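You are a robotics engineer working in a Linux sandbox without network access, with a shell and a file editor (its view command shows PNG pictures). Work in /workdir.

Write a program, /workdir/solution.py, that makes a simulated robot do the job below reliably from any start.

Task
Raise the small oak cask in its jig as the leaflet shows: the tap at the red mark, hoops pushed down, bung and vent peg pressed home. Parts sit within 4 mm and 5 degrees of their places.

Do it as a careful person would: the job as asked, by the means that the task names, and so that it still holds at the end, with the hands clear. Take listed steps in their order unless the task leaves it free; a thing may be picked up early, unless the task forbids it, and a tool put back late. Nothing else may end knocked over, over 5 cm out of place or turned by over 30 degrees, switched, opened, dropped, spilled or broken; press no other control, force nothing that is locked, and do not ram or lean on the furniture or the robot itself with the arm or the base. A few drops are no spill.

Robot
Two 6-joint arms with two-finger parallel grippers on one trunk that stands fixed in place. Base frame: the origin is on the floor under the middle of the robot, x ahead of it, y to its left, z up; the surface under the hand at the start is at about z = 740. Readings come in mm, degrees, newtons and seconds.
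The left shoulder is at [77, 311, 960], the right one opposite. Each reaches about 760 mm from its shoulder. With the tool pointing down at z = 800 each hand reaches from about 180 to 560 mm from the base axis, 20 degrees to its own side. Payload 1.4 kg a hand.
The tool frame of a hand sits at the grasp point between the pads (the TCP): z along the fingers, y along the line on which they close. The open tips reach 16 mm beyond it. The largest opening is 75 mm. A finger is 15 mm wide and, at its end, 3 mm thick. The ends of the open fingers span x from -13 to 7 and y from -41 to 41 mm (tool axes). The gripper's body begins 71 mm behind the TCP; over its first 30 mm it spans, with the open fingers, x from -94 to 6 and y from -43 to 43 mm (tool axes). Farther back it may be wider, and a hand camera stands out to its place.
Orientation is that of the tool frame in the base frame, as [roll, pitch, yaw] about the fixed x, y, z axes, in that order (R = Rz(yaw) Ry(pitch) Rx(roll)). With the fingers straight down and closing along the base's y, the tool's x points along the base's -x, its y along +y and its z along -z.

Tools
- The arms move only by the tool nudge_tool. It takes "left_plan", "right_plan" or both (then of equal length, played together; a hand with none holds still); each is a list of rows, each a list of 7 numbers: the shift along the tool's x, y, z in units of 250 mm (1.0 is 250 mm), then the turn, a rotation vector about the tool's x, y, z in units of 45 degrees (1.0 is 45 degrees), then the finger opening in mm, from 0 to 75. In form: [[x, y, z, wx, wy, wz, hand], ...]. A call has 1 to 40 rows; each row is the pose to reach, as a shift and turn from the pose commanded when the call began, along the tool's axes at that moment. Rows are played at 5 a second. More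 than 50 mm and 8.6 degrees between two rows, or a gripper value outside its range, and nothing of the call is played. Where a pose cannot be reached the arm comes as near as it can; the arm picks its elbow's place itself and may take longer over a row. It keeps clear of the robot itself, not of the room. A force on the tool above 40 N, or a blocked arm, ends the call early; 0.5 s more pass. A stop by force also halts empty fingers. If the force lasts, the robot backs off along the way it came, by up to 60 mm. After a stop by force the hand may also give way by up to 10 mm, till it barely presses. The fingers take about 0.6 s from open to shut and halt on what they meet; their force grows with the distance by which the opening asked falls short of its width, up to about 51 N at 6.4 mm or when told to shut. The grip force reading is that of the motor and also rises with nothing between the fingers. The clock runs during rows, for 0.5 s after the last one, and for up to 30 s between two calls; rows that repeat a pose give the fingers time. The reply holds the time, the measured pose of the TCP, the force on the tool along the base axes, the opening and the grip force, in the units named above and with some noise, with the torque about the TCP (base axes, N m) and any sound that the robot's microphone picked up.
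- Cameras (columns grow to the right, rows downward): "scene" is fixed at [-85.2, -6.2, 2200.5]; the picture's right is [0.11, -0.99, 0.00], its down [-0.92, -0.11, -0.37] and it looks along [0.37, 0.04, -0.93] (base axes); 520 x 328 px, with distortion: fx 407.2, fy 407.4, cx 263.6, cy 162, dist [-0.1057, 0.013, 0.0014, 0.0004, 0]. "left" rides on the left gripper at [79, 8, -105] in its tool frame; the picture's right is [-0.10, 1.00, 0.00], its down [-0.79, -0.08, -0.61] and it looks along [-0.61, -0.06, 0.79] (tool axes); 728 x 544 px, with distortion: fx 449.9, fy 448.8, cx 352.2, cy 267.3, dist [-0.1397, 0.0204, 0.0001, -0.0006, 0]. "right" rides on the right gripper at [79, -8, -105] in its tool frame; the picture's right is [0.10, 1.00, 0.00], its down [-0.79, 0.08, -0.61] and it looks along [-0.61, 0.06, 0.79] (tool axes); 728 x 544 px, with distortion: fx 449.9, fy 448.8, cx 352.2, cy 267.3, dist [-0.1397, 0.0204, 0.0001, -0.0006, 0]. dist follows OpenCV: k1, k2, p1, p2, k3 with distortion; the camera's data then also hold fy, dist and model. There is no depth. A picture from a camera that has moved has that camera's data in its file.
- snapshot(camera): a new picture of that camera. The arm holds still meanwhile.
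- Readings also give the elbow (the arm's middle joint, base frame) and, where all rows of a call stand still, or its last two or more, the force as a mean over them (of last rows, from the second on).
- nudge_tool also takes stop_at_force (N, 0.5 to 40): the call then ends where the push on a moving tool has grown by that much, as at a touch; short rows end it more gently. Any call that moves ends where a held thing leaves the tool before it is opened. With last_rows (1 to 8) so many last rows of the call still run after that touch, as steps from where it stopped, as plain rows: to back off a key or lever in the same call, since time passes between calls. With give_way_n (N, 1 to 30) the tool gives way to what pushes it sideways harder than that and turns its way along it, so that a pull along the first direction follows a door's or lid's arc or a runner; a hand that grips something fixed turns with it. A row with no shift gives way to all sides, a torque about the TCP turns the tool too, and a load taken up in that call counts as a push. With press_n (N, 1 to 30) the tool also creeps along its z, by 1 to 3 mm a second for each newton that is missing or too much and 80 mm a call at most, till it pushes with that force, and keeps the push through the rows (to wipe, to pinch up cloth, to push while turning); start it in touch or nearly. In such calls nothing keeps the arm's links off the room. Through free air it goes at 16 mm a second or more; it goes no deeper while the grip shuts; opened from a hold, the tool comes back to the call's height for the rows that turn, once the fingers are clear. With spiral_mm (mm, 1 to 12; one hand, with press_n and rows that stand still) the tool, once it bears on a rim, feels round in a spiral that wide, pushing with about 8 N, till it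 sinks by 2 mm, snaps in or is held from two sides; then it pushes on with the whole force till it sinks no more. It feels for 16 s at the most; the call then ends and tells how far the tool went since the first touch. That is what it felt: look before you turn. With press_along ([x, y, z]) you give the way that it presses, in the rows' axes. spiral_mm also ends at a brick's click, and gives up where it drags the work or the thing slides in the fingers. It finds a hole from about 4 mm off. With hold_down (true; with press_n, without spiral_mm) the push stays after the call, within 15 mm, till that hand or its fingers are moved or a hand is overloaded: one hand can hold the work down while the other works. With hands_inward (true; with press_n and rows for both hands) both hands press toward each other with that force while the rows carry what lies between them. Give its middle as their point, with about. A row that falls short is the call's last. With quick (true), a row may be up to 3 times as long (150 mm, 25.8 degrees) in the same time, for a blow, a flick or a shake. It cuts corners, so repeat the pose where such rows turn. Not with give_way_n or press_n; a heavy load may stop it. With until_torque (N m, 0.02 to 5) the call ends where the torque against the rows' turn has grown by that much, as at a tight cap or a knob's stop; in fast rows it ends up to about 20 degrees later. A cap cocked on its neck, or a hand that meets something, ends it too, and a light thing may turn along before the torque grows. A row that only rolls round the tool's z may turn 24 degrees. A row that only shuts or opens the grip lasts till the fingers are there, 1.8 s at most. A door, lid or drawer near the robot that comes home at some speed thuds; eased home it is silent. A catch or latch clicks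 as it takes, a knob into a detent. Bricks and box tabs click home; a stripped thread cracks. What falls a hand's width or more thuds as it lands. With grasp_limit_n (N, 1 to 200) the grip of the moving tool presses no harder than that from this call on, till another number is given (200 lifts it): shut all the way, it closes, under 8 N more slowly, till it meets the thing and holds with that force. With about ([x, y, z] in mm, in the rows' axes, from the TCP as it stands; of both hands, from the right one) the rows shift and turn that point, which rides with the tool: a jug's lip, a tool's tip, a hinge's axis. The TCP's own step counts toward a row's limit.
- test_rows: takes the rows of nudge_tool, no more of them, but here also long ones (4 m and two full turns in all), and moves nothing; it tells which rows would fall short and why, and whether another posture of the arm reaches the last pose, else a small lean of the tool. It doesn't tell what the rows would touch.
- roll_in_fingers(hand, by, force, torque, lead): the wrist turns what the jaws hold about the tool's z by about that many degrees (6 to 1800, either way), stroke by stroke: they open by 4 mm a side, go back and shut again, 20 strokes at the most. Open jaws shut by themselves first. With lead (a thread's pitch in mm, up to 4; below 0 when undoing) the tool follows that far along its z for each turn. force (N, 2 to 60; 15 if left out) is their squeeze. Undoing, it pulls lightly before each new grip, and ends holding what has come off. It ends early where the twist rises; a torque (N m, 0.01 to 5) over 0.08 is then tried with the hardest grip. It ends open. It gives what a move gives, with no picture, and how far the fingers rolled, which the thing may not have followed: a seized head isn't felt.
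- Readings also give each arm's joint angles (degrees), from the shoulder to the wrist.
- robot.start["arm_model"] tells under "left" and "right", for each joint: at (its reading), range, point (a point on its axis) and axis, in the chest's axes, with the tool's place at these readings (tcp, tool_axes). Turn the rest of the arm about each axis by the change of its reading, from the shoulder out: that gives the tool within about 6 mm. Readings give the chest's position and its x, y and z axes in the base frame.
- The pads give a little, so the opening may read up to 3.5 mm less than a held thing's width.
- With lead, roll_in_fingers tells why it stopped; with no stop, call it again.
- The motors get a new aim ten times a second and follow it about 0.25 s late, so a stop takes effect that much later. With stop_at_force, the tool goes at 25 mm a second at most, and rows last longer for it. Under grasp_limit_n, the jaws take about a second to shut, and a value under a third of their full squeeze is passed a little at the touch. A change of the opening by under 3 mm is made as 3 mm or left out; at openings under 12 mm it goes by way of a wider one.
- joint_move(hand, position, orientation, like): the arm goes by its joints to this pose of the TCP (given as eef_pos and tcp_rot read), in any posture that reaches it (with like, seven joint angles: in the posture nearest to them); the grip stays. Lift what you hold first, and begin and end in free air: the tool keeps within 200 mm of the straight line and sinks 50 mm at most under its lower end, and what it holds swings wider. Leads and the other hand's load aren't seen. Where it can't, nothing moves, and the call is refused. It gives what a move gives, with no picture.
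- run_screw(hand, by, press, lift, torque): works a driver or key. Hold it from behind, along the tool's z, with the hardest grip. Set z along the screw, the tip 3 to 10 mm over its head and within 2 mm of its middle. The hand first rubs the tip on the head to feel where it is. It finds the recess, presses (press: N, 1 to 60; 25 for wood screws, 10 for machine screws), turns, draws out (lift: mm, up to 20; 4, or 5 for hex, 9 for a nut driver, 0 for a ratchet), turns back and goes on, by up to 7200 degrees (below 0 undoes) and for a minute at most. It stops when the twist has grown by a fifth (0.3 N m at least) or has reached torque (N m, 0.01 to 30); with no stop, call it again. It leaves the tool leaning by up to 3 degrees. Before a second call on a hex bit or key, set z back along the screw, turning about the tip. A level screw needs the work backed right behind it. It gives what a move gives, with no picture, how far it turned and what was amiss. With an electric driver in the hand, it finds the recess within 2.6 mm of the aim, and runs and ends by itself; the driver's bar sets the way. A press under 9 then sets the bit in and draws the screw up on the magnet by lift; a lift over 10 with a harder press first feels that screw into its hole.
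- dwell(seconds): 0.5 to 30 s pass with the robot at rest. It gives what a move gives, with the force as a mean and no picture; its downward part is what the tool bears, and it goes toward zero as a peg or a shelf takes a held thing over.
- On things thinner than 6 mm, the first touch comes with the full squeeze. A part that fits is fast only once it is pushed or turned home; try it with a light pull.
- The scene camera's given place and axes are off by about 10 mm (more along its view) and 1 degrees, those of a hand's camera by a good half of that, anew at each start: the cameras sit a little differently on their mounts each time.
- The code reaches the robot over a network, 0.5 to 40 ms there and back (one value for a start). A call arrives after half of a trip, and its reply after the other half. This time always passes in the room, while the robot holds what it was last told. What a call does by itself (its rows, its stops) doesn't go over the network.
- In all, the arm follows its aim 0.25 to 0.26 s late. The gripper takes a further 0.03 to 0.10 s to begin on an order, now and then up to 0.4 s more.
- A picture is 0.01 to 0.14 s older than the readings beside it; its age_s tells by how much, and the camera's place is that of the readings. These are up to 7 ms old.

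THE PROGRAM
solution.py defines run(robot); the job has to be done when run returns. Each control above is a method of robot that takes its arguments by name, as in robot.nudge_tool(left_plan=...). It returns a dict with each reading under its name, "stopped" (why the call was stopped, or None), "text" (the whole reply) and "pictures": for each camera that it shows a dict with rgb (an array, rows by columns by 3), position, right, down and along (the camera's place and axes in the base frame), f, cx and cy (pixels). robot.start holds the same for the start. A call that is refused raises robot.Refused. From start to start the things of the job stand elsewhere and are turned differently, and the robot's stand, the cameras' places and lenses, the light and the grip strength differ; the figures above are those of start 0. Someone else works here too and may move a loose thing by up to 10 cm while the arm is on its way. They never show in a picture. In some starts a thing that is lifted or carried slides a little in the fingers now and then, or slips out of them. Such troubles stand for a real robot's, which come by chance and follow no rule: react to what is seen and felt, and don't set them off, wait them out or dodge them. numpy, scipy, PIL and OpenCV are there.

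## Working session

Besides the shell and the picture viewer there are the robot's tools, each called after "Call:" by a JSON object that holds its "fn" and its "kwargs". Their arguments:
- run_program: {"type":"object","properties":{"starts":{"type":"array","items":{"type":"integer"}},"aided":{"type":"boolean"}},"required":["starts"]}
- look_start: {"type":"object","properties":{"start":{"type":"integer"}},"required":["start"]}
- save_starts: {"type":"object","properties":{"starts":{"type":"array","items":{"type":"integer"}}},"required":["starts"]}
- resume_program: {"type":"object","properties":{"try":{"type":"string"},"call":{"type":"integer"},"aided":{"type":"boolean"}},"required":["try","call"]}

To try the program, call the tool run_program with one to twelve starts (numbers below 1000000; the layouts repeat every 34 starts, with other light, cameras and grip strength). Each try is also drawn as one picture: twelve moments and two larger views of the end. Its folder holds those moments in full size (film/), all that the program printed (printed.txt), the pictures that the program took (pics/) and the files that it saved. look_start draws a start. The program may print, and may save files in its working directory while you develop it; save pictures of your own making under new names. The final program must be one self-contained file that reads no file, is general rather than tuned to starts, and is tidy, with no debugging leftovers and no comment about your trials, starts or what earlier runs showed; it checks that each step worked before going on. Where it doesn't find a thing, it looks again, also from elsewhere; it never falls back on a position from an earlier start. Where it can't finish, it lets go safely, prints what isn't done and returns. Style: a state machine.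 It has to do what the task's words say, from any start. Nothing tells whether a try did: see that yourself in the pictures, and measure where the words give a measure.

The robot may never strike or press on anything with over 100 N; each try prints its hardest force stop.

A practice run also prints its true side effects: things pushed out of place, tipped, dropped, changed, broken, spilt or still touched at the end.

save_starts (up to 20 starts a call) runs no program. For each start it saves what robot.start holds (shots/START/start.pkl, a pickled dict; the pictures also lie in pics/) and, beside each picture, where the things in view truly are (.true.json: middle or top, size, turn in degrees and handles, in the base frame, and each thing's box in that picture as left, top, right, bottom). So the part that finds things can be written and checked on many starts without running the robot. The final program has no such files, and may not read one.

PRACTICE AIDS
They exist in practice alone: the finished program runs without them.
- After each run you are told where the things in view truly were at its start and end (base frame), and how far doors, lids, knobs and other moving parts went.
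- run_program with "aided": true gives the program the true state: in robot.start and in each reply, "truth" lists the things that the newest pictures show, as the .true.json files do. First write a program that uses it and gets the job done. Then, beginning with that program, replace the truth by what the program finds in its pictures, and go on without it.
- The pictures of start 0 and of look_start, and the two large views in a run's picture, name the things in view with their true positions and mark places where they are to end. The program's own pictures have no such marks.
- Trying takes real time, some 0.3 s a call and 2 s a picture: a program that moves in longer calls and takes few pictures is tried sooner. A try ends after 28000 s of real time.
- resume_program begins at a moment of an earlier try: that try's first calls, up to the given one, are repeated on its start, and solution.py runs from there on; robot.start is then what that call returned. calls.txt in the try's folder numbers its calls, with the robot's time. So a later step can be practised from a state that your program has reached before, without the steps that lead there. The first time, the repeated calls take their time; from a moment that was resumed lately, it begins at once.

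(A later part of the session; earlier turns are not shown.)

```bash
cd /workdir/dev; cat src/50_arm.py src/60_cell.py
```

```text
# ---------------------------------------------------------------- motion

class NoWay(Trouble):
    """No free path was found."""


class Lost(Trouble):
    """A thing is not where it was thought to be: it has been moved, or it has left the fingers."""

    def __init__(self, body, message):
        super().__init__(message)
        self.body = body


@lru_cache(60)
def hand_spheres(width):
    """Rows of x, y, z and radius that cover the gripper and its camera in the tool frame."""
    rows = []
    for z, count in ((15, 3), (10, 4), (4, 5), (-3, 5), (-10, 6), (-19, 6), (-31, 5), (-45, 5), (-58, 6)):
        thick, back = [np.interp(-z, -line[:, 2], line[:, k]) for line, k in ((FINGER_FRONT, 1), (FINGER_BACK, 0))]
        radius = max(thick, 2.6) / 2
        rows += [(x, side * (width / 2 + radius), z, radius)
                 for x in np.linspace(7 - radius, back + radius, count) for side in (1, -1)]
    rows += [(x, y, -75, 16) for x in np.linspace(-83, -5, 5) for y in (-32, -11, 11, 32)]
    rows += [(-76, 0, -95, 26), (-44, 0, -108, 38), (-44, 0, -140, 38), (-85, 0, -166, 42), (82, 0, -109, 27)]
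    return np.array(rows + [(x, 0, -113, 15) for x in (0, 18, 36, 54)], float)


def fence(x0, x1, y0, y1, z0, z1):
    return Body("fence", Shape().box(x0, x1, y0, y1, z0, z1, "unknown", False), np.eye(4))


class Arm:
    """One arm: its state, its paths through the room, and their execution against the joints' friction."""

    LEVER = np.array([8.0, 8.0, 6.0, 4.5, 3.5, 2.0])
    STIFFNESS = np.array([80.0, 80.0, 80.0, 10.0, 10.0, 10.0])
    FOLDED = np.array([-25.0, 112.0, 55.0, 0.0, 0.0])
    FRICTION = np.array([0.32, 1.05, 0.55, 0.56, 0.55, 0.43])

    def __init__(self, cell, hand):
        self.cell, self.hand = cell, hand
        self.kinematics = Kinematics(cell.robot.start, hand)
        self.calibration = Calibration(self.kinematics, hand)
        self.local = np.eye(4)
        self.held, self.grip = None, None
        self.read(cell.robot.start)
        self.command, self.opening = self.q.copy(), 75.0
        self.sag = np.array([0.0, -0.15, -0.15, 0.0, 0.0, 0.0])
        self.in_step, self.settled = True, 0
        self.free, self.push = True, np.zeros(3)

    # state

    def read(self, reply):
        R = Rotation.from_euler("xyz", reply[self.hand + "_tcp_rot"], degrees=True).as_matrix()
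        self.q = self.kinematics.solve(pose(R, reply[self.hand + "_eef_pos"]))[0]
        self.width = reply[self.hand + "_width"]
        self.force = np.array(reply[self.hand + "_wrist_force"], float)
        self.carry()

    def carry(self):
        if self.held:
            self.held.pose = self.tool() @ self.grip

    def tool(self, q=None):
        return self.local @ self.calibration.tool(self.q if q is None else q)

    def solve(self, T):
        return self.calibration.solve(inv(self.local) @ T)

    @contextmanager
    def unbiased(self):
        """Sets aside the correction that holds only near the present posture."""
        kept, self.local = self.local, np.eye(4)
        try:
            yield
        finally:
            self.local = kept

    def take(self, body):
        self.held, self.grip = body, None if body is None else inv(self.tool()) @ body.pose

    def bodies(self):
        """The hand and the limbs as things that can hide others from a camera."""
        joints = self.kinematics.forward(self.q)[1]
        limbs, corners = Shape(), 38 * np.array([(1, 1, 0), (1, -1, 0), (-1, 0, 1), (-1, 0, -1)])
        for a, b in zip(joints[1:4], joints[2:5]):
            limbs.block(np.r_[a + corners, b + corners], "unknown", False)
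        return [Body("hand", hand_shape(round(self.width, 1)), self.tool()), Body("arm", limbs, np.eye(4))]

    # clearance

    def spheres(self, q, width=None):
        """Centres and radii of spheres that cover the hand and the arm from the elbow on."""
        rows = hand_spheres(round(max(self.width, self.opening) if width is None else width, 1))
        joints = self.kinematics.forward(q)[1]
        share = np.linspace(0, 1, 7)[:, None]
        fore = joints[..., 2:3, :] + share * (joints[..., 3:4, :] - joints[..., 2:3, :])
        upper = joints[..., 1:2, :] + share[4:6] * (joints[..., 2:3, :] - joints[..., 1:2, :])
        points = np.concatenate([apply(self.tool(q), rows[:, :3]), joints[..., 4:5, :], fore, upper], -2)
        return points, np.r_[rows[:, 3], 42, np.full(9, 46.0)]

    def laden(self, q, width=None):
        """The same spheres, and more for the held thing."""
        points, radii = self.spheres(q, width)
        if not self.held:
            return points, radii
        skin = self.held.shape.skin()
        return np.concatenate([points, apply(self.tool(q) @ self.grip, skin)], -2), np.r_[radii, np.ones(len(skin))]

    def gaps(self, q, width=None, skip=(), loaded=True):
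        """Least distance of the arm and its load from everything else, for each posture."""
        spheres, other = (self.laden if loaded else self.spheres)(q, width), self.cell.other(self)
        gap = self.cell.gaps(*spheres, (self.held, *skip))
        return gap if other in skip else np.minimum(gap, apart(spheres, other.spheres(other.q)) - 25)

    # paths

    def steps(self, a, b, size=12.0):
        count = int((np.abs(b - a) * self.LEVER).sum() / 1.5 / size) + 1
        return a + (b - a) * np.arange(1, count + 1)[:, None] / count

    def climb(self, q, spare, rng):
        """Postures that lead step by step from q up into open space and back toward the shoulder."""
        home, chain, gap = np.r_[q[0], self.FOLDED], [], self.gaps(q[None])[0]
        for _ in range(24):
            trials = q + unit(rng.normal(size=(48, 6)) * [1, 1, 1, 1, 0.6, 0.4]) * np.clip(1.5 * gap, 10, 45) / self.LEVER
            gaps, (points, radii) = self.gaps(trials), self.laden(trials)
            low = (points[..., 2] - radii).min(-1)
            merit = np.minimum(gaps, 30) + 0.6 * np.minimum(low, 950) - 0.3 * norm((trials - home) * self.LEVER)
            best = np.argmax(merit + 10 * np.minimum(spare(trials, gaps), 1))
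            q, gap = trials[best], gaps[best]
            chain.append(q)
            if low[best] > 950 and gap > 30:
                break
        return chain + [home]

    def route(self, goal, margin):
        """Corner postures of a free way to the goal, from a lazily checked road map; None if none is found."""
        ends = np.array([self.q, goal])
        end_gaps, end_points = self.gaps(ends), self.tool(ends)[:, :3, 3]
        least_room = min(3, self.kinematics.room(ends).min() - 0.1)

        def spare(q, gaps):
            away = norm(self.tool(q)[:, None, :3, 3] - end_points)
            need = np.minimum(margin, (end_gaps + 0.12 * away - 2).min(1))
            return np.minimum(gaps - need, 5 * (self.kinematics.room(q) - least_room))

        def free(a, b):
            q = self.steps(a, b)
            return all((spare(part, self.gaps(part)) >= 0).all() for part in (q[::5], q))

        if free(*ends):
            return [goal]
        rng, nodes, checked = np.random.default_rng(0), ends, {}
        for _ in range(3):
            nodes = np.concatenate([nodes, *(self.climb(end, spare, rng) for end in ends)])
            cost = norm((nodes[:, None] - nodes) * self.LEVER) ** 1.1 + 25
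            for (i, j), good in checked.items():
                cost[i, j] = cost[j, i] = cost[i, j] * good
            for _ in range(120):
                before, chain = dijkstra(cost, indices=1, return_predecessors=True)[1], [0]
                while chain[-1] != 1 and before[0] >= 0:
                    chain.append(before[chain[-1]])
                for i, j in zip(chain, chain[1:]):
                    if (i, j) not in checked:
                        checked[i, j] = free(nodes[i], nodes[j])
                    if not checked[i, j]:
                        cost[i, j] = cost[j, i] = 0
                        break
                else:
                    if before[0] < 0:
                        break
                    return list(nodes[chain[1:]])
        return None

    def travel(self, goal, opening=None):
        """Goes to a posture round all that is known, slower where it passes close."""
        fine, last = [], self.q
        if opening is not None:
            self.opening = opening
        corners = next(filter(None, (self.route(goal, margin) for margin in (32, 18, 7))), None)
        if corners is None:
            raise NoWay(f"no free way for the {self.hand} arm")
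        for corner in corners:
            part = self.steps(last, corner, 4.0)
            stride = np.clip(ndimage.minimum_filter1d(self.gaps(part), 9) / 4.5, 2, 9)
            mark = np.floor(np.cumsum(1 / stride))
            fine += list(part[:-1][np.diff(mark) > 0]) + [corner]
            last = corner
        self.play(np.array(fine))

    def straight(self, stations, step=8.0):
        """Postures along the straight ways of the tool through one pose or several."""
        poses = [self.tool()]
        for T in np.reshape(stations, (-1, 4, 4)):
            way = untwist(inv(poses[-1]) @ T)
            poses += list(between(poses[-1], T, int(max(norm(way[:3]), 3 * norm(way[3:])) / step) + 1))
        q = self.solve(np.array(poses[1:]))[0]
        if self.kinematics.room(q).min() < min(0.5, self.kinematics.room(self.q) - 0.5) or q[:, 2].min() < min(6, self.q[2] - 1):
            raise Trouble(f"the {self.hand} arm cannot follow a straight way")
        return q

    def slide(self, T, step=8.0):
        self.play(self.straight(T, step))

    # execution

    def send(self, commands, opening=None, **options):
        """Plays commanded postures as rows."""
        if opening is not None:
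            self.opening = float(np.clip(opening, 0, 75))
        limits = self.kinematics.limits + [0.3, -0.3]
        queue, last = [], self.command
        for q in np.clip(commands, limits[:, 0], limits[:, 1]):
            way = untwist(inv(self.kinematics.tool(last)) @ self.kinematics.tool(q))
            count = int(max(norm(way[:3]) / 44, norm(way[3:]) / 7.5)) + 1
            queue += list(last + (q - last) * np.arange(1, count + 1)[:, None] / count)
            last = q
        for first in range(0, len(queue), 40):
            part = np.array(queue[first:first + 40])
            ways = untwist(inv(self.kinematics.tool(self.command)) @ self.kinematics.tool(part)) / np.repeat([250, 45], 3)
            self.command = part[-1]
            self.nudge(np.c_[ways, np.full(len(part), self.opening)].tolist(), **options)

    def nudge(self, rows, **options):
        stopped = self.cell.note(self.cell.robot.nudge_tool(**{self.hand + "_plan": rows}, **options))["stopped"]
        if stopped:
            self.command, self.in_step = self.q.copy(), False
        if self.held and (self.width < 1.0 or "left the tool" in (stopped or "")):
            body, self.held = self.held, None
            raise Lost(body, f"the {body.name} has slipped out of the fingers")
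        if stopped:
            raise Trouble(f"the {self.hand} arm was stopped: {stopped}")

    def deflection(self, force, point, q):
        """How far the joints' commands must lead for a point (tool frame) to push with a force (N)."""
        tool, joints, axes = self.kinematics.forward(q)
        return np.degrees(np.cross(axes, apply(tool, [point]) - joints) @ force / 1000 / self.STIFFNESS)

    def lead(self, q):
        """How far the commands must lie beyond postures for the arm to rest there with its load."""
        if not self.held:
            return self.sag
        return self.sag + self.deflection(WEIGHTS[self.held.shape] * UP, apply(self.grip, self.held.shape.middle), q)

    def play(self, postures):
        """Moves through postures, leading each joint by as much as its friction holds it back."""
        change = np.diff(np.r_[[self.q], postures], axis=0)
        aims = postures + self.lead(postures)
        commands = aims + 0.85 * self.FRICTION * np.clip(change / 0.1, -1, 1)
        self.free, self.push, self.settled = True, np.zeros(3), 0
        self.send([*commands, commands[-1], aims[-1]])

    def ease(self, stations, step=4.0, force=None, point=(0, 0, 0), fade=8, tremor=1.8):
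        """Goes straight through poses with a tremor that frees the joints of their friction and then dies away.

        With a force (N), a point given in the tool frame pushes on what it meets. Coming through free air, the
        push begins at the end of the way; otherwise the push that is there passes over into the new one.
        """
        postures, wanted = self.straight(stations, step), np.zeros(3) if force is None else force
        rows = 2 + int(norm(wanted - self.push) / 2)
        if self.free:
            share, present = np.r_[np.zeros(len(postures)), np.arange(1, rows + 1)[:rows * (force is not None)] / rows], 0
        else:
            share, present = np.linspace(0, 1, max(rows, len(postures)) + 1)[1:], self.command - self.lead(self.q) - self.q
        share = np.r_[share, np.ones(fade + 1)][:, None]
        postures = postures[np.minimum(np.arange(len(share)), len(postures) - 1)]
        aims = postures + self.lead(postures) + share * self.deflection(wanted, point, postures[-1]) + (1 - share) * present
        sizes = np.r_[np.full(len(aims) - fade - 1, tremor), np.linspace(tremor, 0.6, fade), 0]
        self.free, self.push = force is None, wanted
        self.send(aims + (sizes * (-1) ** np.arange(len(sizes)))[:, None] * self.FRICTION * [1, 1, -1, 1, 1, 1])

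    def settle(self, T, within=1.0, point=(0, 0, 0), tries=3):
        """Eases to T through free air until a point given in the tool frame is where T has it."""
        for _ in range(tries):
            self.ease(T)
            if self.in_step:
                self.sag = self.sag + np.clip(self.command - self.q - self.lead(self.q), -0.8, 0.8) / min(self.settled + 2, 3)
                self.settled += 1
            else:
                self.command, self.in_step = self.q + self.lead(self.q), True
            error = apply(self.tool(), point) - apply(T, point)
            if norm(error * [1, 1, 0.7]) < within:
                break
        return error

    def set_opening(self, opening):
        self.send([self.command] * 2, opening)

    def shut(self, width, opening=0.0):
        """Closes the fingers in small steps on a thing of about that width."""
        steps = np.arange(max(width - 3, 12.2, opening + 3), self.opening - 3, 4.5)[::-1]
        self.opening = opening
        self.nudge([[0.0] * 6 + [float(each)] for each in (*steps, opening, opening)])


def apart(first, second):
    """Least distance between sets of spheres (many postures of the first) and one other set."""
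    (a, ra), (b, rb) = first, second
    keep_a, keep_b = [(r > 12.5) | (np.arange(len(r)) % 6 == 0) for r in (ra, rb)]
    d = cdist(a[..., keep_a, :].reshape(-1, 3), b[keep_b]) - rb[keep_b]
    return (d.min(1).reshape(a.shape[:-2] + (-1,)) - ra[keep_a]).min(-1)


class Cell:
    """The two arms, their cameras, and what is known of the things on the table."""

    def __init__(self, robot):
        self.robot = robot
        self.bodies = {}
        self.jig_free = True
        self.unseen = fence(150, 900, -700, 800, 700, 912)
        self.leaflet = Body("leaflet", Shape().box(0, 200, -170, 430, -20, 330, "unknown", False), on_table(738, 0) @ turn(1, 14))
        self.fences = [self.unseen, self.leaflet, fence(-300, 135, -600, 600, 0, 905), fence(-300, 70, -135, 135, 0, 1700),
                       fence(0, 1200, -1200, -575, 0, 930)]
        self.arms = {hand: Arm(self, hand) for hand in HANDS}

    def other(self, arm):
        return self.arms[HANDS[arm.hand == "left"]]

    def add(self, name, shape, at):
        self.bodies[name] = Body(name, shape, at)
        return self.bodies[name]

    def staves(self):
        return [body for body in self.bodies.values() if body.shape in (STAVE, TAP_STAVE)]

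    def group(self, stand):
        """A stand and all that sits in it."""
        return [body for body in self.bodies.values() if stand is not None and stand in (body, body.stand)]

    @contextmanager
    def without(self, *bodies):
        """Leaves bodies out of the known things for a while."""
        kept = self.bodies
        self.bodies = {name: body for name, body in kept.items() if body not in bodies}
        try:
            yield
        finally:
            self.bodies = kept

    def note(self, reply):
        for arm in self.arms.values():
            arm.read(reply)
        return reply

    def gaps(self, points, radii, skip=()):
        """Least distance of each set of spheres from the table and the things on it."""
        flat, sizes = points.reshape(-1, 3), np.broadcast_to(radii, points.shape[:-1]).ravel()
        gap = np.minimum(flat[:, 2] - sizes - TABLE, 80)
        for body in [*self.bodies.values(), *self.fences]:
            if body not in skip:
                box = apply(body.pose, body.shape.corners)
                near = np.flatnonzero(((flat > box.min(0) - 90) & (flat < box.max(0) + 90)).all(1))
                if len(near):
                    gap[near] = np.minimum(gap[near], body.shape.distance(apply(inv(body.pose), flat[near]), sizes[near]))
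        return gap.reshape(points.shape[:-1]).min(-1)

    # looking

    def view_of(self, arm, picture):
        view = View(picture, arm.tool() @ arm.calibration.mount(), arm.hand)
        view.q, view.fingers = arm.q.copy(), hand_shape(round(arm.width, 1))
        view.blockers = self.other(arm).bodies()
        view.cover(self.own_hand(view))
        return view

    def look(self, arm):
        self.note(self.robot.dwell(seconds=0.5))
        return self.view_of(arm, self.robot.snapshot(camera=arm.hand)["pictures"][arm.hand])

    def own_hand(self, view):
        return Body("hand", view.fingers, view.pose @ inv(self.arms[view.hand].calibration.mount()))

    def scene(self, view):
        return [*self.bodies.values(), *view.blockers, self.own_hand(view), self.leaflet]

    def renew(self, views):
        """Gives earlier views the camera poses of the present calibration."""
        for view in views:
            calibration = self.arms[view.hand].calibration
            view.pose = calibration.tool(view.q) @ calibration.mount()

    def viewpoints(self, arm, target, distance, elevation, count=6000, row=140):
        """Free postures from which the arm's camera has the target near the given row of its picture."""
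        rng = np.random.default_rng(len(self.bodies))
        azimuth = heading(target - arm.kinematics.base) + rng.uniform(-110, 110, count)
        cameras = (shift(*target) @ turn(2, azimuth) @ turn(1, 90 + rng.uniform(*elevation, count))
                   @ shift(0, 0, -rng.uniform(*distance, count)) @ turn(2, rng.uniform(-180, 180, count))
                   @ turn(0, -np.degrees(np.arctan((267 - row) / 450))))
        q, room = arm.solve(cameras @ inv(arm.calibration.mount()))
        q = q[room > 7][:300]
        return q[arm.gaps(q, skip=[self.other(arm)]) > 22] if len(q) else q

    def visible(self, arm, q, points, skip):
        """For each posture and point, whether the arm's camera would see the point."""
        mount = arm.calibration.mount()
        cameras = arm.tool(q) @ mount
        seen = apply(inv(cameras), points)
        x, y = seen[..., 0] / seen[..., 2], seen[..., 1] / seen[..., 2]
        shown = (seen[..., 2] > 60) & (np.abs(x) < 0.78) & (y > -0.58) & (y < 0.33)
        shown &= np.isinf(hand_shape(round(arm.opening)).cast(mount[:3, 3], unit(seen).reshape(-1, 3) @ mount[:3, :3].T)[0]).reshape(x.shape)
        tall = [body for body in self.bodies.values() if body not in skip and body.shape.half[2] > 20] + self.other(arm).bodies()
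        for k, point in enumerate(points):
            shown[:, k] &= cast(tall, point, unit(cameras[:, :3, 3] - point))[0] > norm(seen[:, k])
        return shown

    def park(self, arm):
        """Takes the arm out of the other's way, to its own side."""
        side = 1 if arm.hand == "left" else -1
        arm.local = np.eye(4)
        arm.travel(np.r_[18.0 * side, arm.FOLDED], opening=None if arm.held else 75)

    # calibration

    def sight_fingers(self, view):
        calibration = self.arms[view.hand].calibration
        hand, kept = self.own_hand(view), view.pose
        view.pose = hand.pose @ calibration.nominal
        loose = Loose(view, 1.3 * calibration.SIGMA[6:12])
        result = fit([view], [hand], lambda view: [hand, *self.bodies.values()], [loose], [loose])[hand]
        if result.share > 0.6:
            calibration.mounts.append((inv(hand.pose) @ view.pose, weight_of(loose.covariance, [0.2] * 3 + [0.1] * 3)))
        view.pose = kept

    def sight_jig(self, view):
        """Finds the jig in a view without trusting the camera's pose; returns where it appears to stand."""
        calibration = self.arms[view.hand].calibration
        known = self.bodies.get("jig")
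        middle, reach = (known.pose[:2, 3], (70, 70)) if known else ((560, 50), (330, 420))
        yaws = heading(known.pose[:, 0]) + np.arange(-9, 10, 3) if known else np.arange(-180, 180, 6)
        for at, _ in candidates([view], JIG, yaws, middle, reach, 1, step=2.5 if known else 4.0):
            jig = Body("jig", JIG, at)
            sight = apply(inv(at), view.pose[:3, 3])
            line = turn(2, heading(sight)) @ turn(1, np.degrees(np.arccos(unit(sight)[2])))
            loose = Loose(jig, [5, 5, 18, 3, 3, 3], shift(0, 0, 14) @ line)
            others = [body for body in self.bodies.values() if body is not known]
            fit([view], [jig], lambda view: [jig, self.own_hand(view), *view.blockers, *others], [loose], [loose])
            kept, loose = view.pose, Loose(view, [12, 12, 12, 3, 3, 3])
            result = fit([view], [jig], lambda view: [jig, self.own_hand(view), *view.blockers, *others], [loose])[jig]
            seen, view.pose = inv(jig.pose) @ view.pose, kept
            if result.share > 0.7 and result.faint > 0.45 and result.count > 40:
                calibration.sightings.append((view.q, seen, weight_of(loose.covariance, [0.5] * 3 + [0.08] * 3)))
                return at
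        return None

    def calibrate(self, arm, distance, count):
        """Looks at the jig from postures that differ as much as they can from those used so far."""
        jig, views = self.bodies["jig"], []
        options = self.viewpoints(arm, jig.pose[:3, 3] + 20 * UP, distance, (40, 88))
        options = options[arm.gaps(options) > 22]
        options = options[self.visible(arm, options, apply(jig.pose, JIG.skin()[:24]), [jig]).mean(1) > 0.75]
        chosen, spread = [], np.array([0.5, 1, 1, 1.3, 1.3, 0.6])
        used = [q for q, _, _ in arm.calibration.sightings] or [arm.q]
        while len(chosen) < min(count, len(options)):
            chosen.append(options[cdist(options * spread, np.array(used + chosen) * spread).min(1).argmax()])
        while chosen:
            try:
                arm.travel(chosen.pop(int(np.argmin(norm((chosen - arm.q) * arm.LEVER)))))
            except NoWay:
                continue
            views.append(self.look(arm))
            if len(arm.calibration.mounts) < 5:
                self.sight_fingers(views[-1])
            self.sight_jig(views[-1])
            jig.pose = arm.calibration.update(jig.pose, np.array([30, 30, 5]) * self.jig_free)
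        return views
```

```bash
cd /workdir/dev; cat src/65_find.py src/67_survey.py src/70_grasp.py src/75_plan.py
```

```text
# ---------------------------------------------------------------- finding things

WHOLE_TABLE = (540.0, 40.0), (330.0, 600.0)


def refine(cell, views, body, sigma, riders=(), pivot=np.eye(4)):
    """Fits a body, with all that rides on it, to the three views that show it best. Returns how well it fits."""
    group = [body, *riders]
    points = apply(body.pose, body.shape.skin())

    def scene(view):
        return [other for other in cell.scene(view) if other not in group] + group

    def merit(view, shown):
        return -shown / norm(view.pose[:3, 3] - body.pose[:3, 3])

    views = sorted(views, key=lambda view: merit(view, view.shows(points)[1].mean()))[:6]
    if len(views) > 3:
        views = sorted(views, key=lambda view: merit(view, expect(view, body, scene(view)).firm.sum()))[:3]
    loose = Loose(body, sigma, pivot, riders)
    cameras = [Loose(view, [1.5, 1.5, 1.5, 0.3, 0.3, 0.3]) for view in views] if len(views) > 1 else []
    results = fit(views, group, scene, [loose, *cameras], [loose])
    for camera in cameras:
        camera.set(np.zeros(6))
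    result = results[body]
    result.riders = [results[rider].share for rider in riders]
    return result


def seen(result, least=0.62):
    return result.share > least and result.count > 10


def vacant(cell, body, skip=()):
    """Whether a body is clear of all that is known."""
    points = apply(body.pose, 0.8 * body.shape.skin() * [1, 1, 0.5] + body.shape.middle * [0.2, 0.2, 0.5])
    return all(other.shape.distance(apply(inv(other.pose), points), np.zeros(len(points))).min() > -4
               and norm(other.pose[:3, 3] - body.pose[:3, 3]) > 15
               for other in cell.bodies.values() if other is not body and other not in skip)


def find_rack(cell, views, name, region=WHOLE_TABLE):
    """Adds a rack that is not known yet, and the staves that stand in it."""
    for at, _ in candidates(views, RACK, np.arange(-180, 0, 4), *region, 12, step=4.0):
        if not vacant(cell, Body(name, RACK, at)):
            continue
        trials = []
        for flip in (0, 180):
            rack = Body(name, RACK, at @ shift(*RACK.middle[:2], 0) @ turn(2, flip) @ shift(*-RACK.middle[:2], 0))
            staves = [Body(f"{name} stave {k}", STAVE, rack.pose @ socket, rack) for k, socket in enumerate(SOCKETS)]
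            result = refine(cell, views, rack, [6, 6, 0.3, 0.08, 0.08, 2.5], staves)
            trials.append((result.share + np.mean(result.riders), result, rack, staves))
        _, result, rack, staves = max(trials, key=lambda trial: trial[0])
        if seen(result) and np.median(result.riders) > 0.4 and vacant(cell, rack):
            cell.bodies.update({body.name: body for body in (rack, *staves)})
            return True
    return False


def find_tap(cell, views):
    """Marks the stave that shows brass on its round face."""
    def brass(stave):
        spots = apply(stave.pose, np.stack(grid([74, 82], [-3, 3], [40, 46]), -1))
        facing = [view for view in views if apply(inv(stave.pose), view.pose[:3, 3])[0] > 90]
        shown = [(view, *view.shows(spots)) for view in facing]
        return np.mean([view.chance([KIND["brass"]], pixels[None]).mean() for view, pixels, ok in shown if ok.all()] or [0])

    stave = max(cell.staves(), key=brass, default=None)
    if stave is None or brass(stave) < 0.25:
        return False
    stave.shape = TAP_STAVE
    return True


def find_flat(cell, views, name, shape, region=WHOLE_TABLE):
    """Adds a hoop or a lid that lies on the table, or moves it to where it lies now."""
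    with cell.without(cell.bodies.get(name)):
        for at, _ in candidates(views, shape, [0], *region, 6):
            trial = Body(name, shape, at)
            if vacant(cell, trial) and identify(cell, views, trial):
                break
        else:
            return False
    cell.bodies.setdefault(name, trial).pose = trial.pose
    return True


def identify(cell, views, body):
    """Fits a flat part near its supposed pose. The two lids differ only in their inner edges."""
    result = refine(cell, views, body, [6, 6, 0.5, 0.3, 0.3, 12 * (body.shape is BOTTOM)])
    if body.shape is BOTTOM and seen(result):
        turned = [Body(body.name, BOTTOM, body.pose @ turn(2, 36 * k)) for k in range(5)]
        fits = [(refine(cell, views, each, [0.7, 0.7, 0.3, 0.2, 0.2, 1]), each.pose) for each in turned]
        result, body.pose = max(fits, key=lambda pair: pair[0].faint)
    return seen(result) and (result.faint > 0.62 or body.shape not in (BOTTOM, HEAD))


def find_tray(cell, views, region=WHOLE_TABLE):
    """Adds the tray with the bung and the vent peg in it."""
    for spot, _ in candidates(views, BUNG, [0], *region, 3, z=TRAY_SEATS["bung"][2, 3]):
        for at, _ in candidates(views, TRAY, np.arange(-180, 0, 10), spot[:2, 3], (45, 45), 2):
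            yaw = heading(at[:, 0]) + 180 * (apply(inv(at), spot[:3, 3])[0] > 0)
            tray = Body("tray", TRAY, spot @ turn(2, yaw) @ inv(TRAY_SEATS["bung"]))
            riders = [Body(name, shape, tray.pose @ TRAY_SEATS[name], tray) for name, shape in (("bung", BUNG), ("peg", PEG))]
            result = refine(cell, views, tray, [4, 4, 0.5, 0.3, 0.3, 10], riders)
            if seen(result) and result.riders[0] > 0.5:
                cell.bodies.update({body.name: body for body in (tray, *riders)})
                return True
    return False


def find_leaflet(cell, views):
    """Puts the leaflet's fence at the near edge of the wide white patch beyond the jig."""
    x, y = np.arange(cell.bodies["jig"].pose[0, 3] + 110, 1000, 4), np.arange(-450, 650, 10)
    white = ndimage.binary_opening(mosaic(views, x, y, 0, [KIND["unknown"]])[0][0] > 0.4, np.ones((3, 8)))
    wide = np.flatnonzero(white.sum(1) > 18)
    if len(wide):
        span = y[white[wide[0]:wide[0] + 5].any(0)]
        cell.leaflet.shape = Shape().box(0, 200, span[0] - 15, span[-1] + 15, -20, 330, "unknown", False)
        cell.leaflet.pose = on_table(x[wide[0]] - 6, 0) @ turn(1, 12)


FLAT_PARTS = {"first iron hoop": IRON, "second iron hoop": IRON, "copper hoop": COPPER, "bottom": BOTTOM, "head": HEAD}
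SWEEPS = [{"left": [(430, 400), (660, 420), (660, 120), (500, 90)], "right": [(440, -380), (660, -250), (400, -130), (600, -30)]},
          {"left": [(350, 250), (550, 520), (750, 450), (700, 250), (720, 30)],
           "right": [(330, 0), (350, -300), (520, -470), (720, -330), (700, -100)]}]


def look_down(cell, arm, spot, distance=(300, 420)):
    """A picture of a spot on the table from as steeply above as the arm can get; None if it cannot."""
    target = np.r_[spot[:2], TABLE + 10]
    arm.local = np.eye(4)
    options = cell.viewpoints(arm, target, distance, (35, 88))
    options = options[arm.gaps(options) > 20] if len(options) else options
    if not len(options):
        return None
    steep = unit((arm.tool(options) @ arm.calibration.mount())[:, :3, 3] - target)[:, 2]
    clear = cell.visible(arm, options, target + ring(35, 0, 6), []).mean(1)
    try:
        arm.travel(options[np.argmax(steep + clear - np.abs(options[:, 4:]).sum(1) / 300)], 75)
    except NoWay:
        return None
    return cell.look(arm)


def find_all(cell, views):
    """Adds what is not known yet, and returns the names of what is still missing."""
    cell.renew(views)
    missing = [name for name in ("first rack", "second rack") if name not in cell.bodies and not find_rack(cell, views, name)]
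    if not any(stave.shape is TAP_STAVE for stave in cell.staves()) and not find_tap(cell, views):
        missing.append("tap stave")
    missing += [name for name, shape in FLAT_PARTS.items() if name not in cell.bodies and not find_flat(cell, views, name, shape)]
    if "tray" not in cell.bodies and not find_tray(cell, views):
        missing.append("tray")
    return missing


def survey(cell):
    """Sweeps the table with both hand cameras, calibrates the arms on the jig and finds all parts."""
    views = [cell.view_of(arm, cell.robot.start["pictures"][arm.hand]) for arm in cell.arms.values()]
    for view in views:
        cell.sight_fingers(view)
        cell.arms[view.hand].calibration.update(np.eye(4), np.zeros(3))
    for arm in sorted(cell.arms.values(), key=lambda arm: -arm.tool()[2, 3]):
        cell.park(arm)
    missing = ["jig"]
    for sweep in SWEEPS:
        for arm in cell.arms.values():
            views += filter(None, (look_down(cell, arm, spot) for spot in sweep[arm.hand]))
            if "jig" not in cell.bodies:
                at = next((at for at in map(cell.sight_jig, views[:-5:-1]) if at is not None), None)
                if at is not None:
                    cell.add("jig", JIG, at)
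            if "jig" in cell.bodies and len(arm.calibration.sightings) < 4:
                views += cell.calibrate(arm, (280, 380), 6 if cell.jig_free else 4)
                cell.jig_free = False
            cell.park(arm)
        missing = find_all(cell, views) if "jig" in cell.bodies else missing
        if not missing:
            find_leaflet(cell, views)
            cell.fences.remove(cell.unseen)
            return
    raise Trouble("not found: " + ", ".join(missing))


# ---------------------------------------------------------------- choosing grasps

class Pinch:
    """The ways to pinch a part: at spots on its top whose y is the closing line, leaning about that line.

    With a skew the fingers come down turned by so many degrees, and their squeeze turns the part square to them.
    """

    def __init__(self, spots, width, depth, clearance, lift, skews=(0,), cost=0.0):
        self.width, self.depth, self.lift, self.skews = width, depth, lift, skews
        skew, flip, lean = grid(skews, [0, 180], np.arange(-20, 71, 5))
        ahead = 3.5 * np.clip(lean / 30, -1, 1)
        tools = (shift(0, 0, (5.1 - np.abs(ahead)) * np.abs(np.sin(np.radians(lean))) - depth)
                 @ turn(2, flip) @ DOWN @ turn(1, -lean) @ shift(-1.2 - ahead, 0, -15.8))
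        spots = spots.reshape(-1, 1, 4, 4)
        self.poses, self.holds = [(spots @ each).reshape(-1, 4, 4) for each in (turn(2, skew) @ tools, tools)]
        self.costs = np.resize((lean / 35) ** 2 + (skew / 35) ** 2, len(self.poses)) + cost
        self.opening = width + 2 * clearance


AROUND = turn(2, np.arange(0, 360, 10))
PINCHES = {
    IRON: Pinch(AROUND @ shift(0, 63.7, 20), 2, 11, 11, 30),
    COPPER: Pinch(AROUND @ shift(0, 68.5, 16), 2, 10, 11, 30),
    BOTTOM: Pinch(shift([-26, -13, 0, 13, 26], 0, 22), 16, 13, 10, 30),
    HEAD: Pinch(AROUND[:18] @ shift(0, 0, 21), 37.5, 12, 10, 30),
    BUNG: Pinch(AROUND[:18] @ shift(0, 0, 28), 29, 10, 9, 30),
    PEG: Pinch(AROUND[:18] @ shift(0, 0, 36.5), 12, 13, 9, 30),
}
TURNING = Pinch(shift([-15, 0, 15], 0, 22), 16, 12.5, 29.5, 30, np.arange(-60, 61, 10))
BY_FACES = Pinch(shift(57.6, 0, 150) @ turn(2, 90), 8.0, 17.5, 11, 36)
BY_SIDES = Pinch(shift(59.3, 0, 150), 38, 16, 8, 34, cost=1.0)
BY_TIP = Pinch(shift(59.3, 0, 150), 38, 10, 8, 34, cost=5.0)
STAVE_PINCHES = BY_FACES, BY_SIDES, BY_TIP
RELEASE = 9.0


def raised(T, lift):
    """A pose moved up by a height, or along a vector."""
    return shift(*(lift if np.ndim(lift) else lift * UP)) @ T


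def strain(arm, tools, lift):
    """Postures for tool poses and for the same poses lifted, and a cost that grows toward the joints' limits."""
    q, room = arm.calibration.solve(np.stack([tools, raised(tools, lift)]))
    room = np.minimum(room, (q[..., 2] - 12) / 3).min(0)
    return q, np.where(room > 3.5, 7 / np.maximum(room, 1), np.inf)


def nearness(gap, least):
    return np.where(gap > least, 2 / np.maximum(gap, 0.5), np.inf)


def rate(arm, tools, width, lift, skip=(), least=1.5):
    """What each tool pose costs an arm that comes from above; endless where it cannot be taken."""
    q, cost = strain(arm, tools, lift)
    able = np.isfinite(cost)
    if able.any():
        with arm.unbiased():
            gap = arm.gaps(q[:, able], width, (*skip, arm.cell.other(arm)), loaded=False).min(0)
        cost[able] += nearness(gap, least)
    return cost


def cheapest(arm, body, pinch, holds, costs, targets):
    """The least total cost over holds and targets, with the index of each."""
    tools = targets[:, None] @ holds
    bound = strain(arm, tools, pinch.lift)[1] + costs
    order = np.argsort(bound, axis=None)[:np.isfinite(bound).sum()]
    for first in range(0, len(order), 200):
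        target, hold = np.unravel_index(order[first:first + 200], bound.shape)
        total = costs[hold] + rate(arm, tools[target, hold], pinch.width + RELEASE, pinch.lift, [body], 0.3)
        if np.isfinite(total).any():
            return total.min(), hold[total.argmin()], target[total.argmin()]
    return np.inf, None, None


def grasp_costs(arm, body, pinch):
    """What each way of pinching a body costs; the fingers may touch the body itself."""
    return rate(arm, body.pose @ pinch.poses, pinch.opening, pinch.lift, [body] * (body.shape in (BOTTOM, HEAD))) + pinch.costs


def plan_move(cell, body, pinch, targets):
    """The cheapest arm, grasp and target for moving a body; None if there is none."""
    moves = []
    for arm in cell.arms.values():
        costs = grasp_costs(arm, body, pinch)
        able = np.flatnonzero(np.isfinite(costs))
        cost, hold, target = cheapest(arm, body, pinch, pinch.holds[able], costs[able], targets)
        if np.isfinite(cost):
            moves.append(SimpleNamespace(arm=arm, body=body, pinch=pinch, grasp=pinch.poses[able[hold]],
                                         hold=pinch.holds[able[hold]], target=targets[target], cost=cost))
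    return min(moves, key=lambda move: move.cost, default=None)


def plan_turn(cell, body, targets):
    """The cheapest skewed squeeze after which the bottom can be moved to a target; None if there is none."""
    moves = []
    for arm in cell.arms.values():
        costs = grasp_costs(arm, body, TURNING).reshape(3, len(TURNING.skews), -1)
        for j, skew in enumerate(TURNING.skews):
            i, k = np.unravel_index(costs[:, j].argmin(), costs[:, j].shape)
            if skew and np.isfinite(costs[i, j, k]):
                index = np.ravel_multi_index((i, j, k), costs.shape)
                grasp, hold = TURNING.poses[index], TURNING.holds[index]
                with cell.without(body):
                    later = plan_move(cell, Body(body.name, BOTTOM, body.pose @ grasp @ inv(hold)), PINCHES[BOTTOM], targets)
                if later:
                    moves.append(SimpleNamespace(arm=arm, body=body, pinch=TURNING, grasp=grasp, hold=hold,
                                                 cost=costs[i, j, k] + 2 * later.cost))
    return min(moves, key=lambda move: move.cost, default=None)


# ---------------------------------------------------------------- the order of the staves

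SLOTS = shift(0, 0, 15) @ turn(2, 180 + 36 * np.arange(10))
FOOT = np.array([57.6, 0.0, 0.0])


def approach(before, after):
    """From where, in a slot's frame, a stave comes in past the neighbours that are there."""
    return np.array([(4, 9, 22)[int(before) + int(after)], 8 * (int(before) - int(after)), 30.0])


def slot_of(cell, stave):
    """The slot in which a stave stands, or None."""
    jig = cell.bodies["jig"]
    if stave.stand is not jig or stave not in cell.staves():
        return None
    return int(norm(apply(jig.pose @ SLOTS, [FOOT])[:, 0] - apply(stave.pose, FOOT)).argmin())


def way_in(cell, slot):
    filled = [slot_of(cell, stave) for stave in cell.staves()]
    return approach((slot - 1) % 10 in filled, (slot + 1) % 10 in filled)


class StavePlanner:
    """Finds in which order, and by which arm and grasp, the staves can be brought to their slots.

    Places are the ten slots and the spots of the staves outside. The cask is taken apart in thought, by a
    beam search; a slot out of direct reach is served by way of a free one, where the grasp is changed.
    Slots remote from the watching arm are best filled before those that would screen them from it.
    """

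    def __init__(self, cell):
        standing = {slot_of(cell, stave): stave for stave in cell.staves()}
        slots = cell.bodies["jig"].pose @ SLOTS
        self.places = [standing.get(k) or Body("slot", STAVE, slots[k]) for k in range(10)]
        self.places += [stave for stave in cell.staves() if stave not in self.places]
        self.now = np.array([place.name != "slot" for place in self.places])
        self.ways = [(arm, pinch, k) for arm in cell.arms.values() for pinch in STAVE_PINCHES for k in range(len(pinch.poses))]
        with cell.without(*self.places):
            tables = [self.tables(arm, pinch) for arm in cell.arms.values() for pinch in STAVE_PINCHES]
        self.take, self.put, self.close, self.take_past, self.put_past = map(np.concatenate, zip(*tables))
        side = np.array([[1 if arm.hand == "left" else -1] for arm, _, _ in self.ways])
        self.remote = np.maximum(0.2 + np.cos(np.radians(heading(slots[:, :, 0]) - 35 * side)), 0)
        self.screen = np.maximum(-0.5 - np.cos(np.radians(heading(slots[:, :, 0]) - 65 * side)), 0)

    def tables(self, arm, pinch):
        """Costs by grasp and place: of taking, putting and closing a gap, and of doing so past each other place."""
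        count = len(self.places)
        take, put, close = np.full((3, len(pinch.poses), count), np.inf)
        past = np.zeros((2, len(pinch.poses), count, count))
        for k, place in enumerate(self.places):
            tools, slot = place.pose @ pinch.poses, k < 10
            lift = place.pose[:3, :3] @ approach(0, 0) if slot else pinch.lift * UP
            take[:, k] = rate(arm, tools, pinch.opening, lift) + pinch.costs
            if slot:
                put[:, k] = take[:, k] - pinch.costs
                close[:, k] = strain(arm, tools, place.pose[:3, :3] @ approach(1, 1))[1] + 3
            able = np.isfinite(take[:, k])
            for table, width, least in zip(past, (pinch.opening, pinch.width + RELEASE), (1.5, 0.3)) if able.any() else ():
                with arm.unbiased():
                    points, radii = arm.spheres(strain(arm, tools[able], lift)[0], width)
                for j, other in enumerate(self.places):
                    if norm(other.pose[:2, 3] - place.pose[:2, 3]) < 350 and (j != k or pinch is not BY_FACES):
                        local = apply(inv(other.pose), points)
                        gap = other.shape.distance(local.reshape(-1, 3), np.resize(radii, local.size // 3))
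                        table[able, k, j] = nearness(gap.reshape(local.shape[:-1]).min((0, 2)), least)
        own = np.diagonal(past, axis1=2, axis2=3).copy()
        past[:, :, range(count), range(count)] = 0
        return take + own[0], put + own[1], close, past[0], past[1]

    def undo(self, state, movable, sources):
        """The moves that can have led to a state of the places, each as (cost, way, from, to)."""
        ends, moves = np.flatnonzero(state[:10] & movable[:10]), []
        starts = np.flatnonzero(~state & sources)
        if len(ends) and len(starts):
            closing = state[(ends - 1) % 10] & state[(ends + 1) % 10]
            put = self.put[:, ends] + self.put_past[:, ends][..., state].max(-1) + np.where(closing, self.close[:, ends], 0)
            put += 7 * self.remote[:, ends] * (self.screen @ state[:10])[:, None] ** 2
            beside = np.where(state, self.take_past[:, starts], 0)
            for i, end in enumerate(ends):
                cost = put[:, i:i + 1] + self.take[:, starts] + np.delete(beside, end, -1).max(-1) + 4
                moves += [(least, way, start, end) for least, way, start in zip(cost.min(0), cost.argmin(0), starts)
                          if np.isfinite(least)]
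        return moves

    def first_move(self):
        """The first move of the best plan: for the tap stave until it stands at the mark, then for all the rest."""
        tap = np.array([place.shape is TAP_STAVE for place in self.places])
        slot = np.arange(len(tap)) < 10
        if tap[0]:
            fixed, goal = tap, slot
        else:
            fixed = self.now & ~tap
            goal = fixed | (np.arange(len(tap)) == 0)
        beam, known, best = [(0.0, goal, None)], {goal.tobytes()}, (np.inf, None)
        for _ in range((self.now & ~fixed & ~slot).sum() + 7):
            found = {}
            for spent, state, _ in beam:
                for cost, *move in self.undo(state, ~fixed, (slot | self.now) & ~fixed):
                    earlier = state.copy()
                    earlier[move[1:]] = True, False
                    key = earlier.tobytes()
                    if (earlier == self.now).all():
                        best = min(best, (spent + cost, move), key=lambda pair: pair[0])
                    elif key not in known and spent + cost < found.get(key, best)[0]:
                        found[key] = spent + cost, earlier, move
            beam = sorted(found.values(), key=lambda item: item[0] + 12 * (self.now & ~item[1]).sum())[:150]
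            known.update(state.tobytes() for _, state, _ in beam)
        if best[1] is None:
            raise Trouble("the staves cannot all be brought to their slots")
        way, start, end = best[1]
        arm, pinch, k = self.ways[way]
        return SimpleNamespace(arm=arm, body=self.places[start], pinch=pinch, grasp=pinch.poses[k], hold=pinch.holds[k],
                               slot=int(end), cost=best[0])
```

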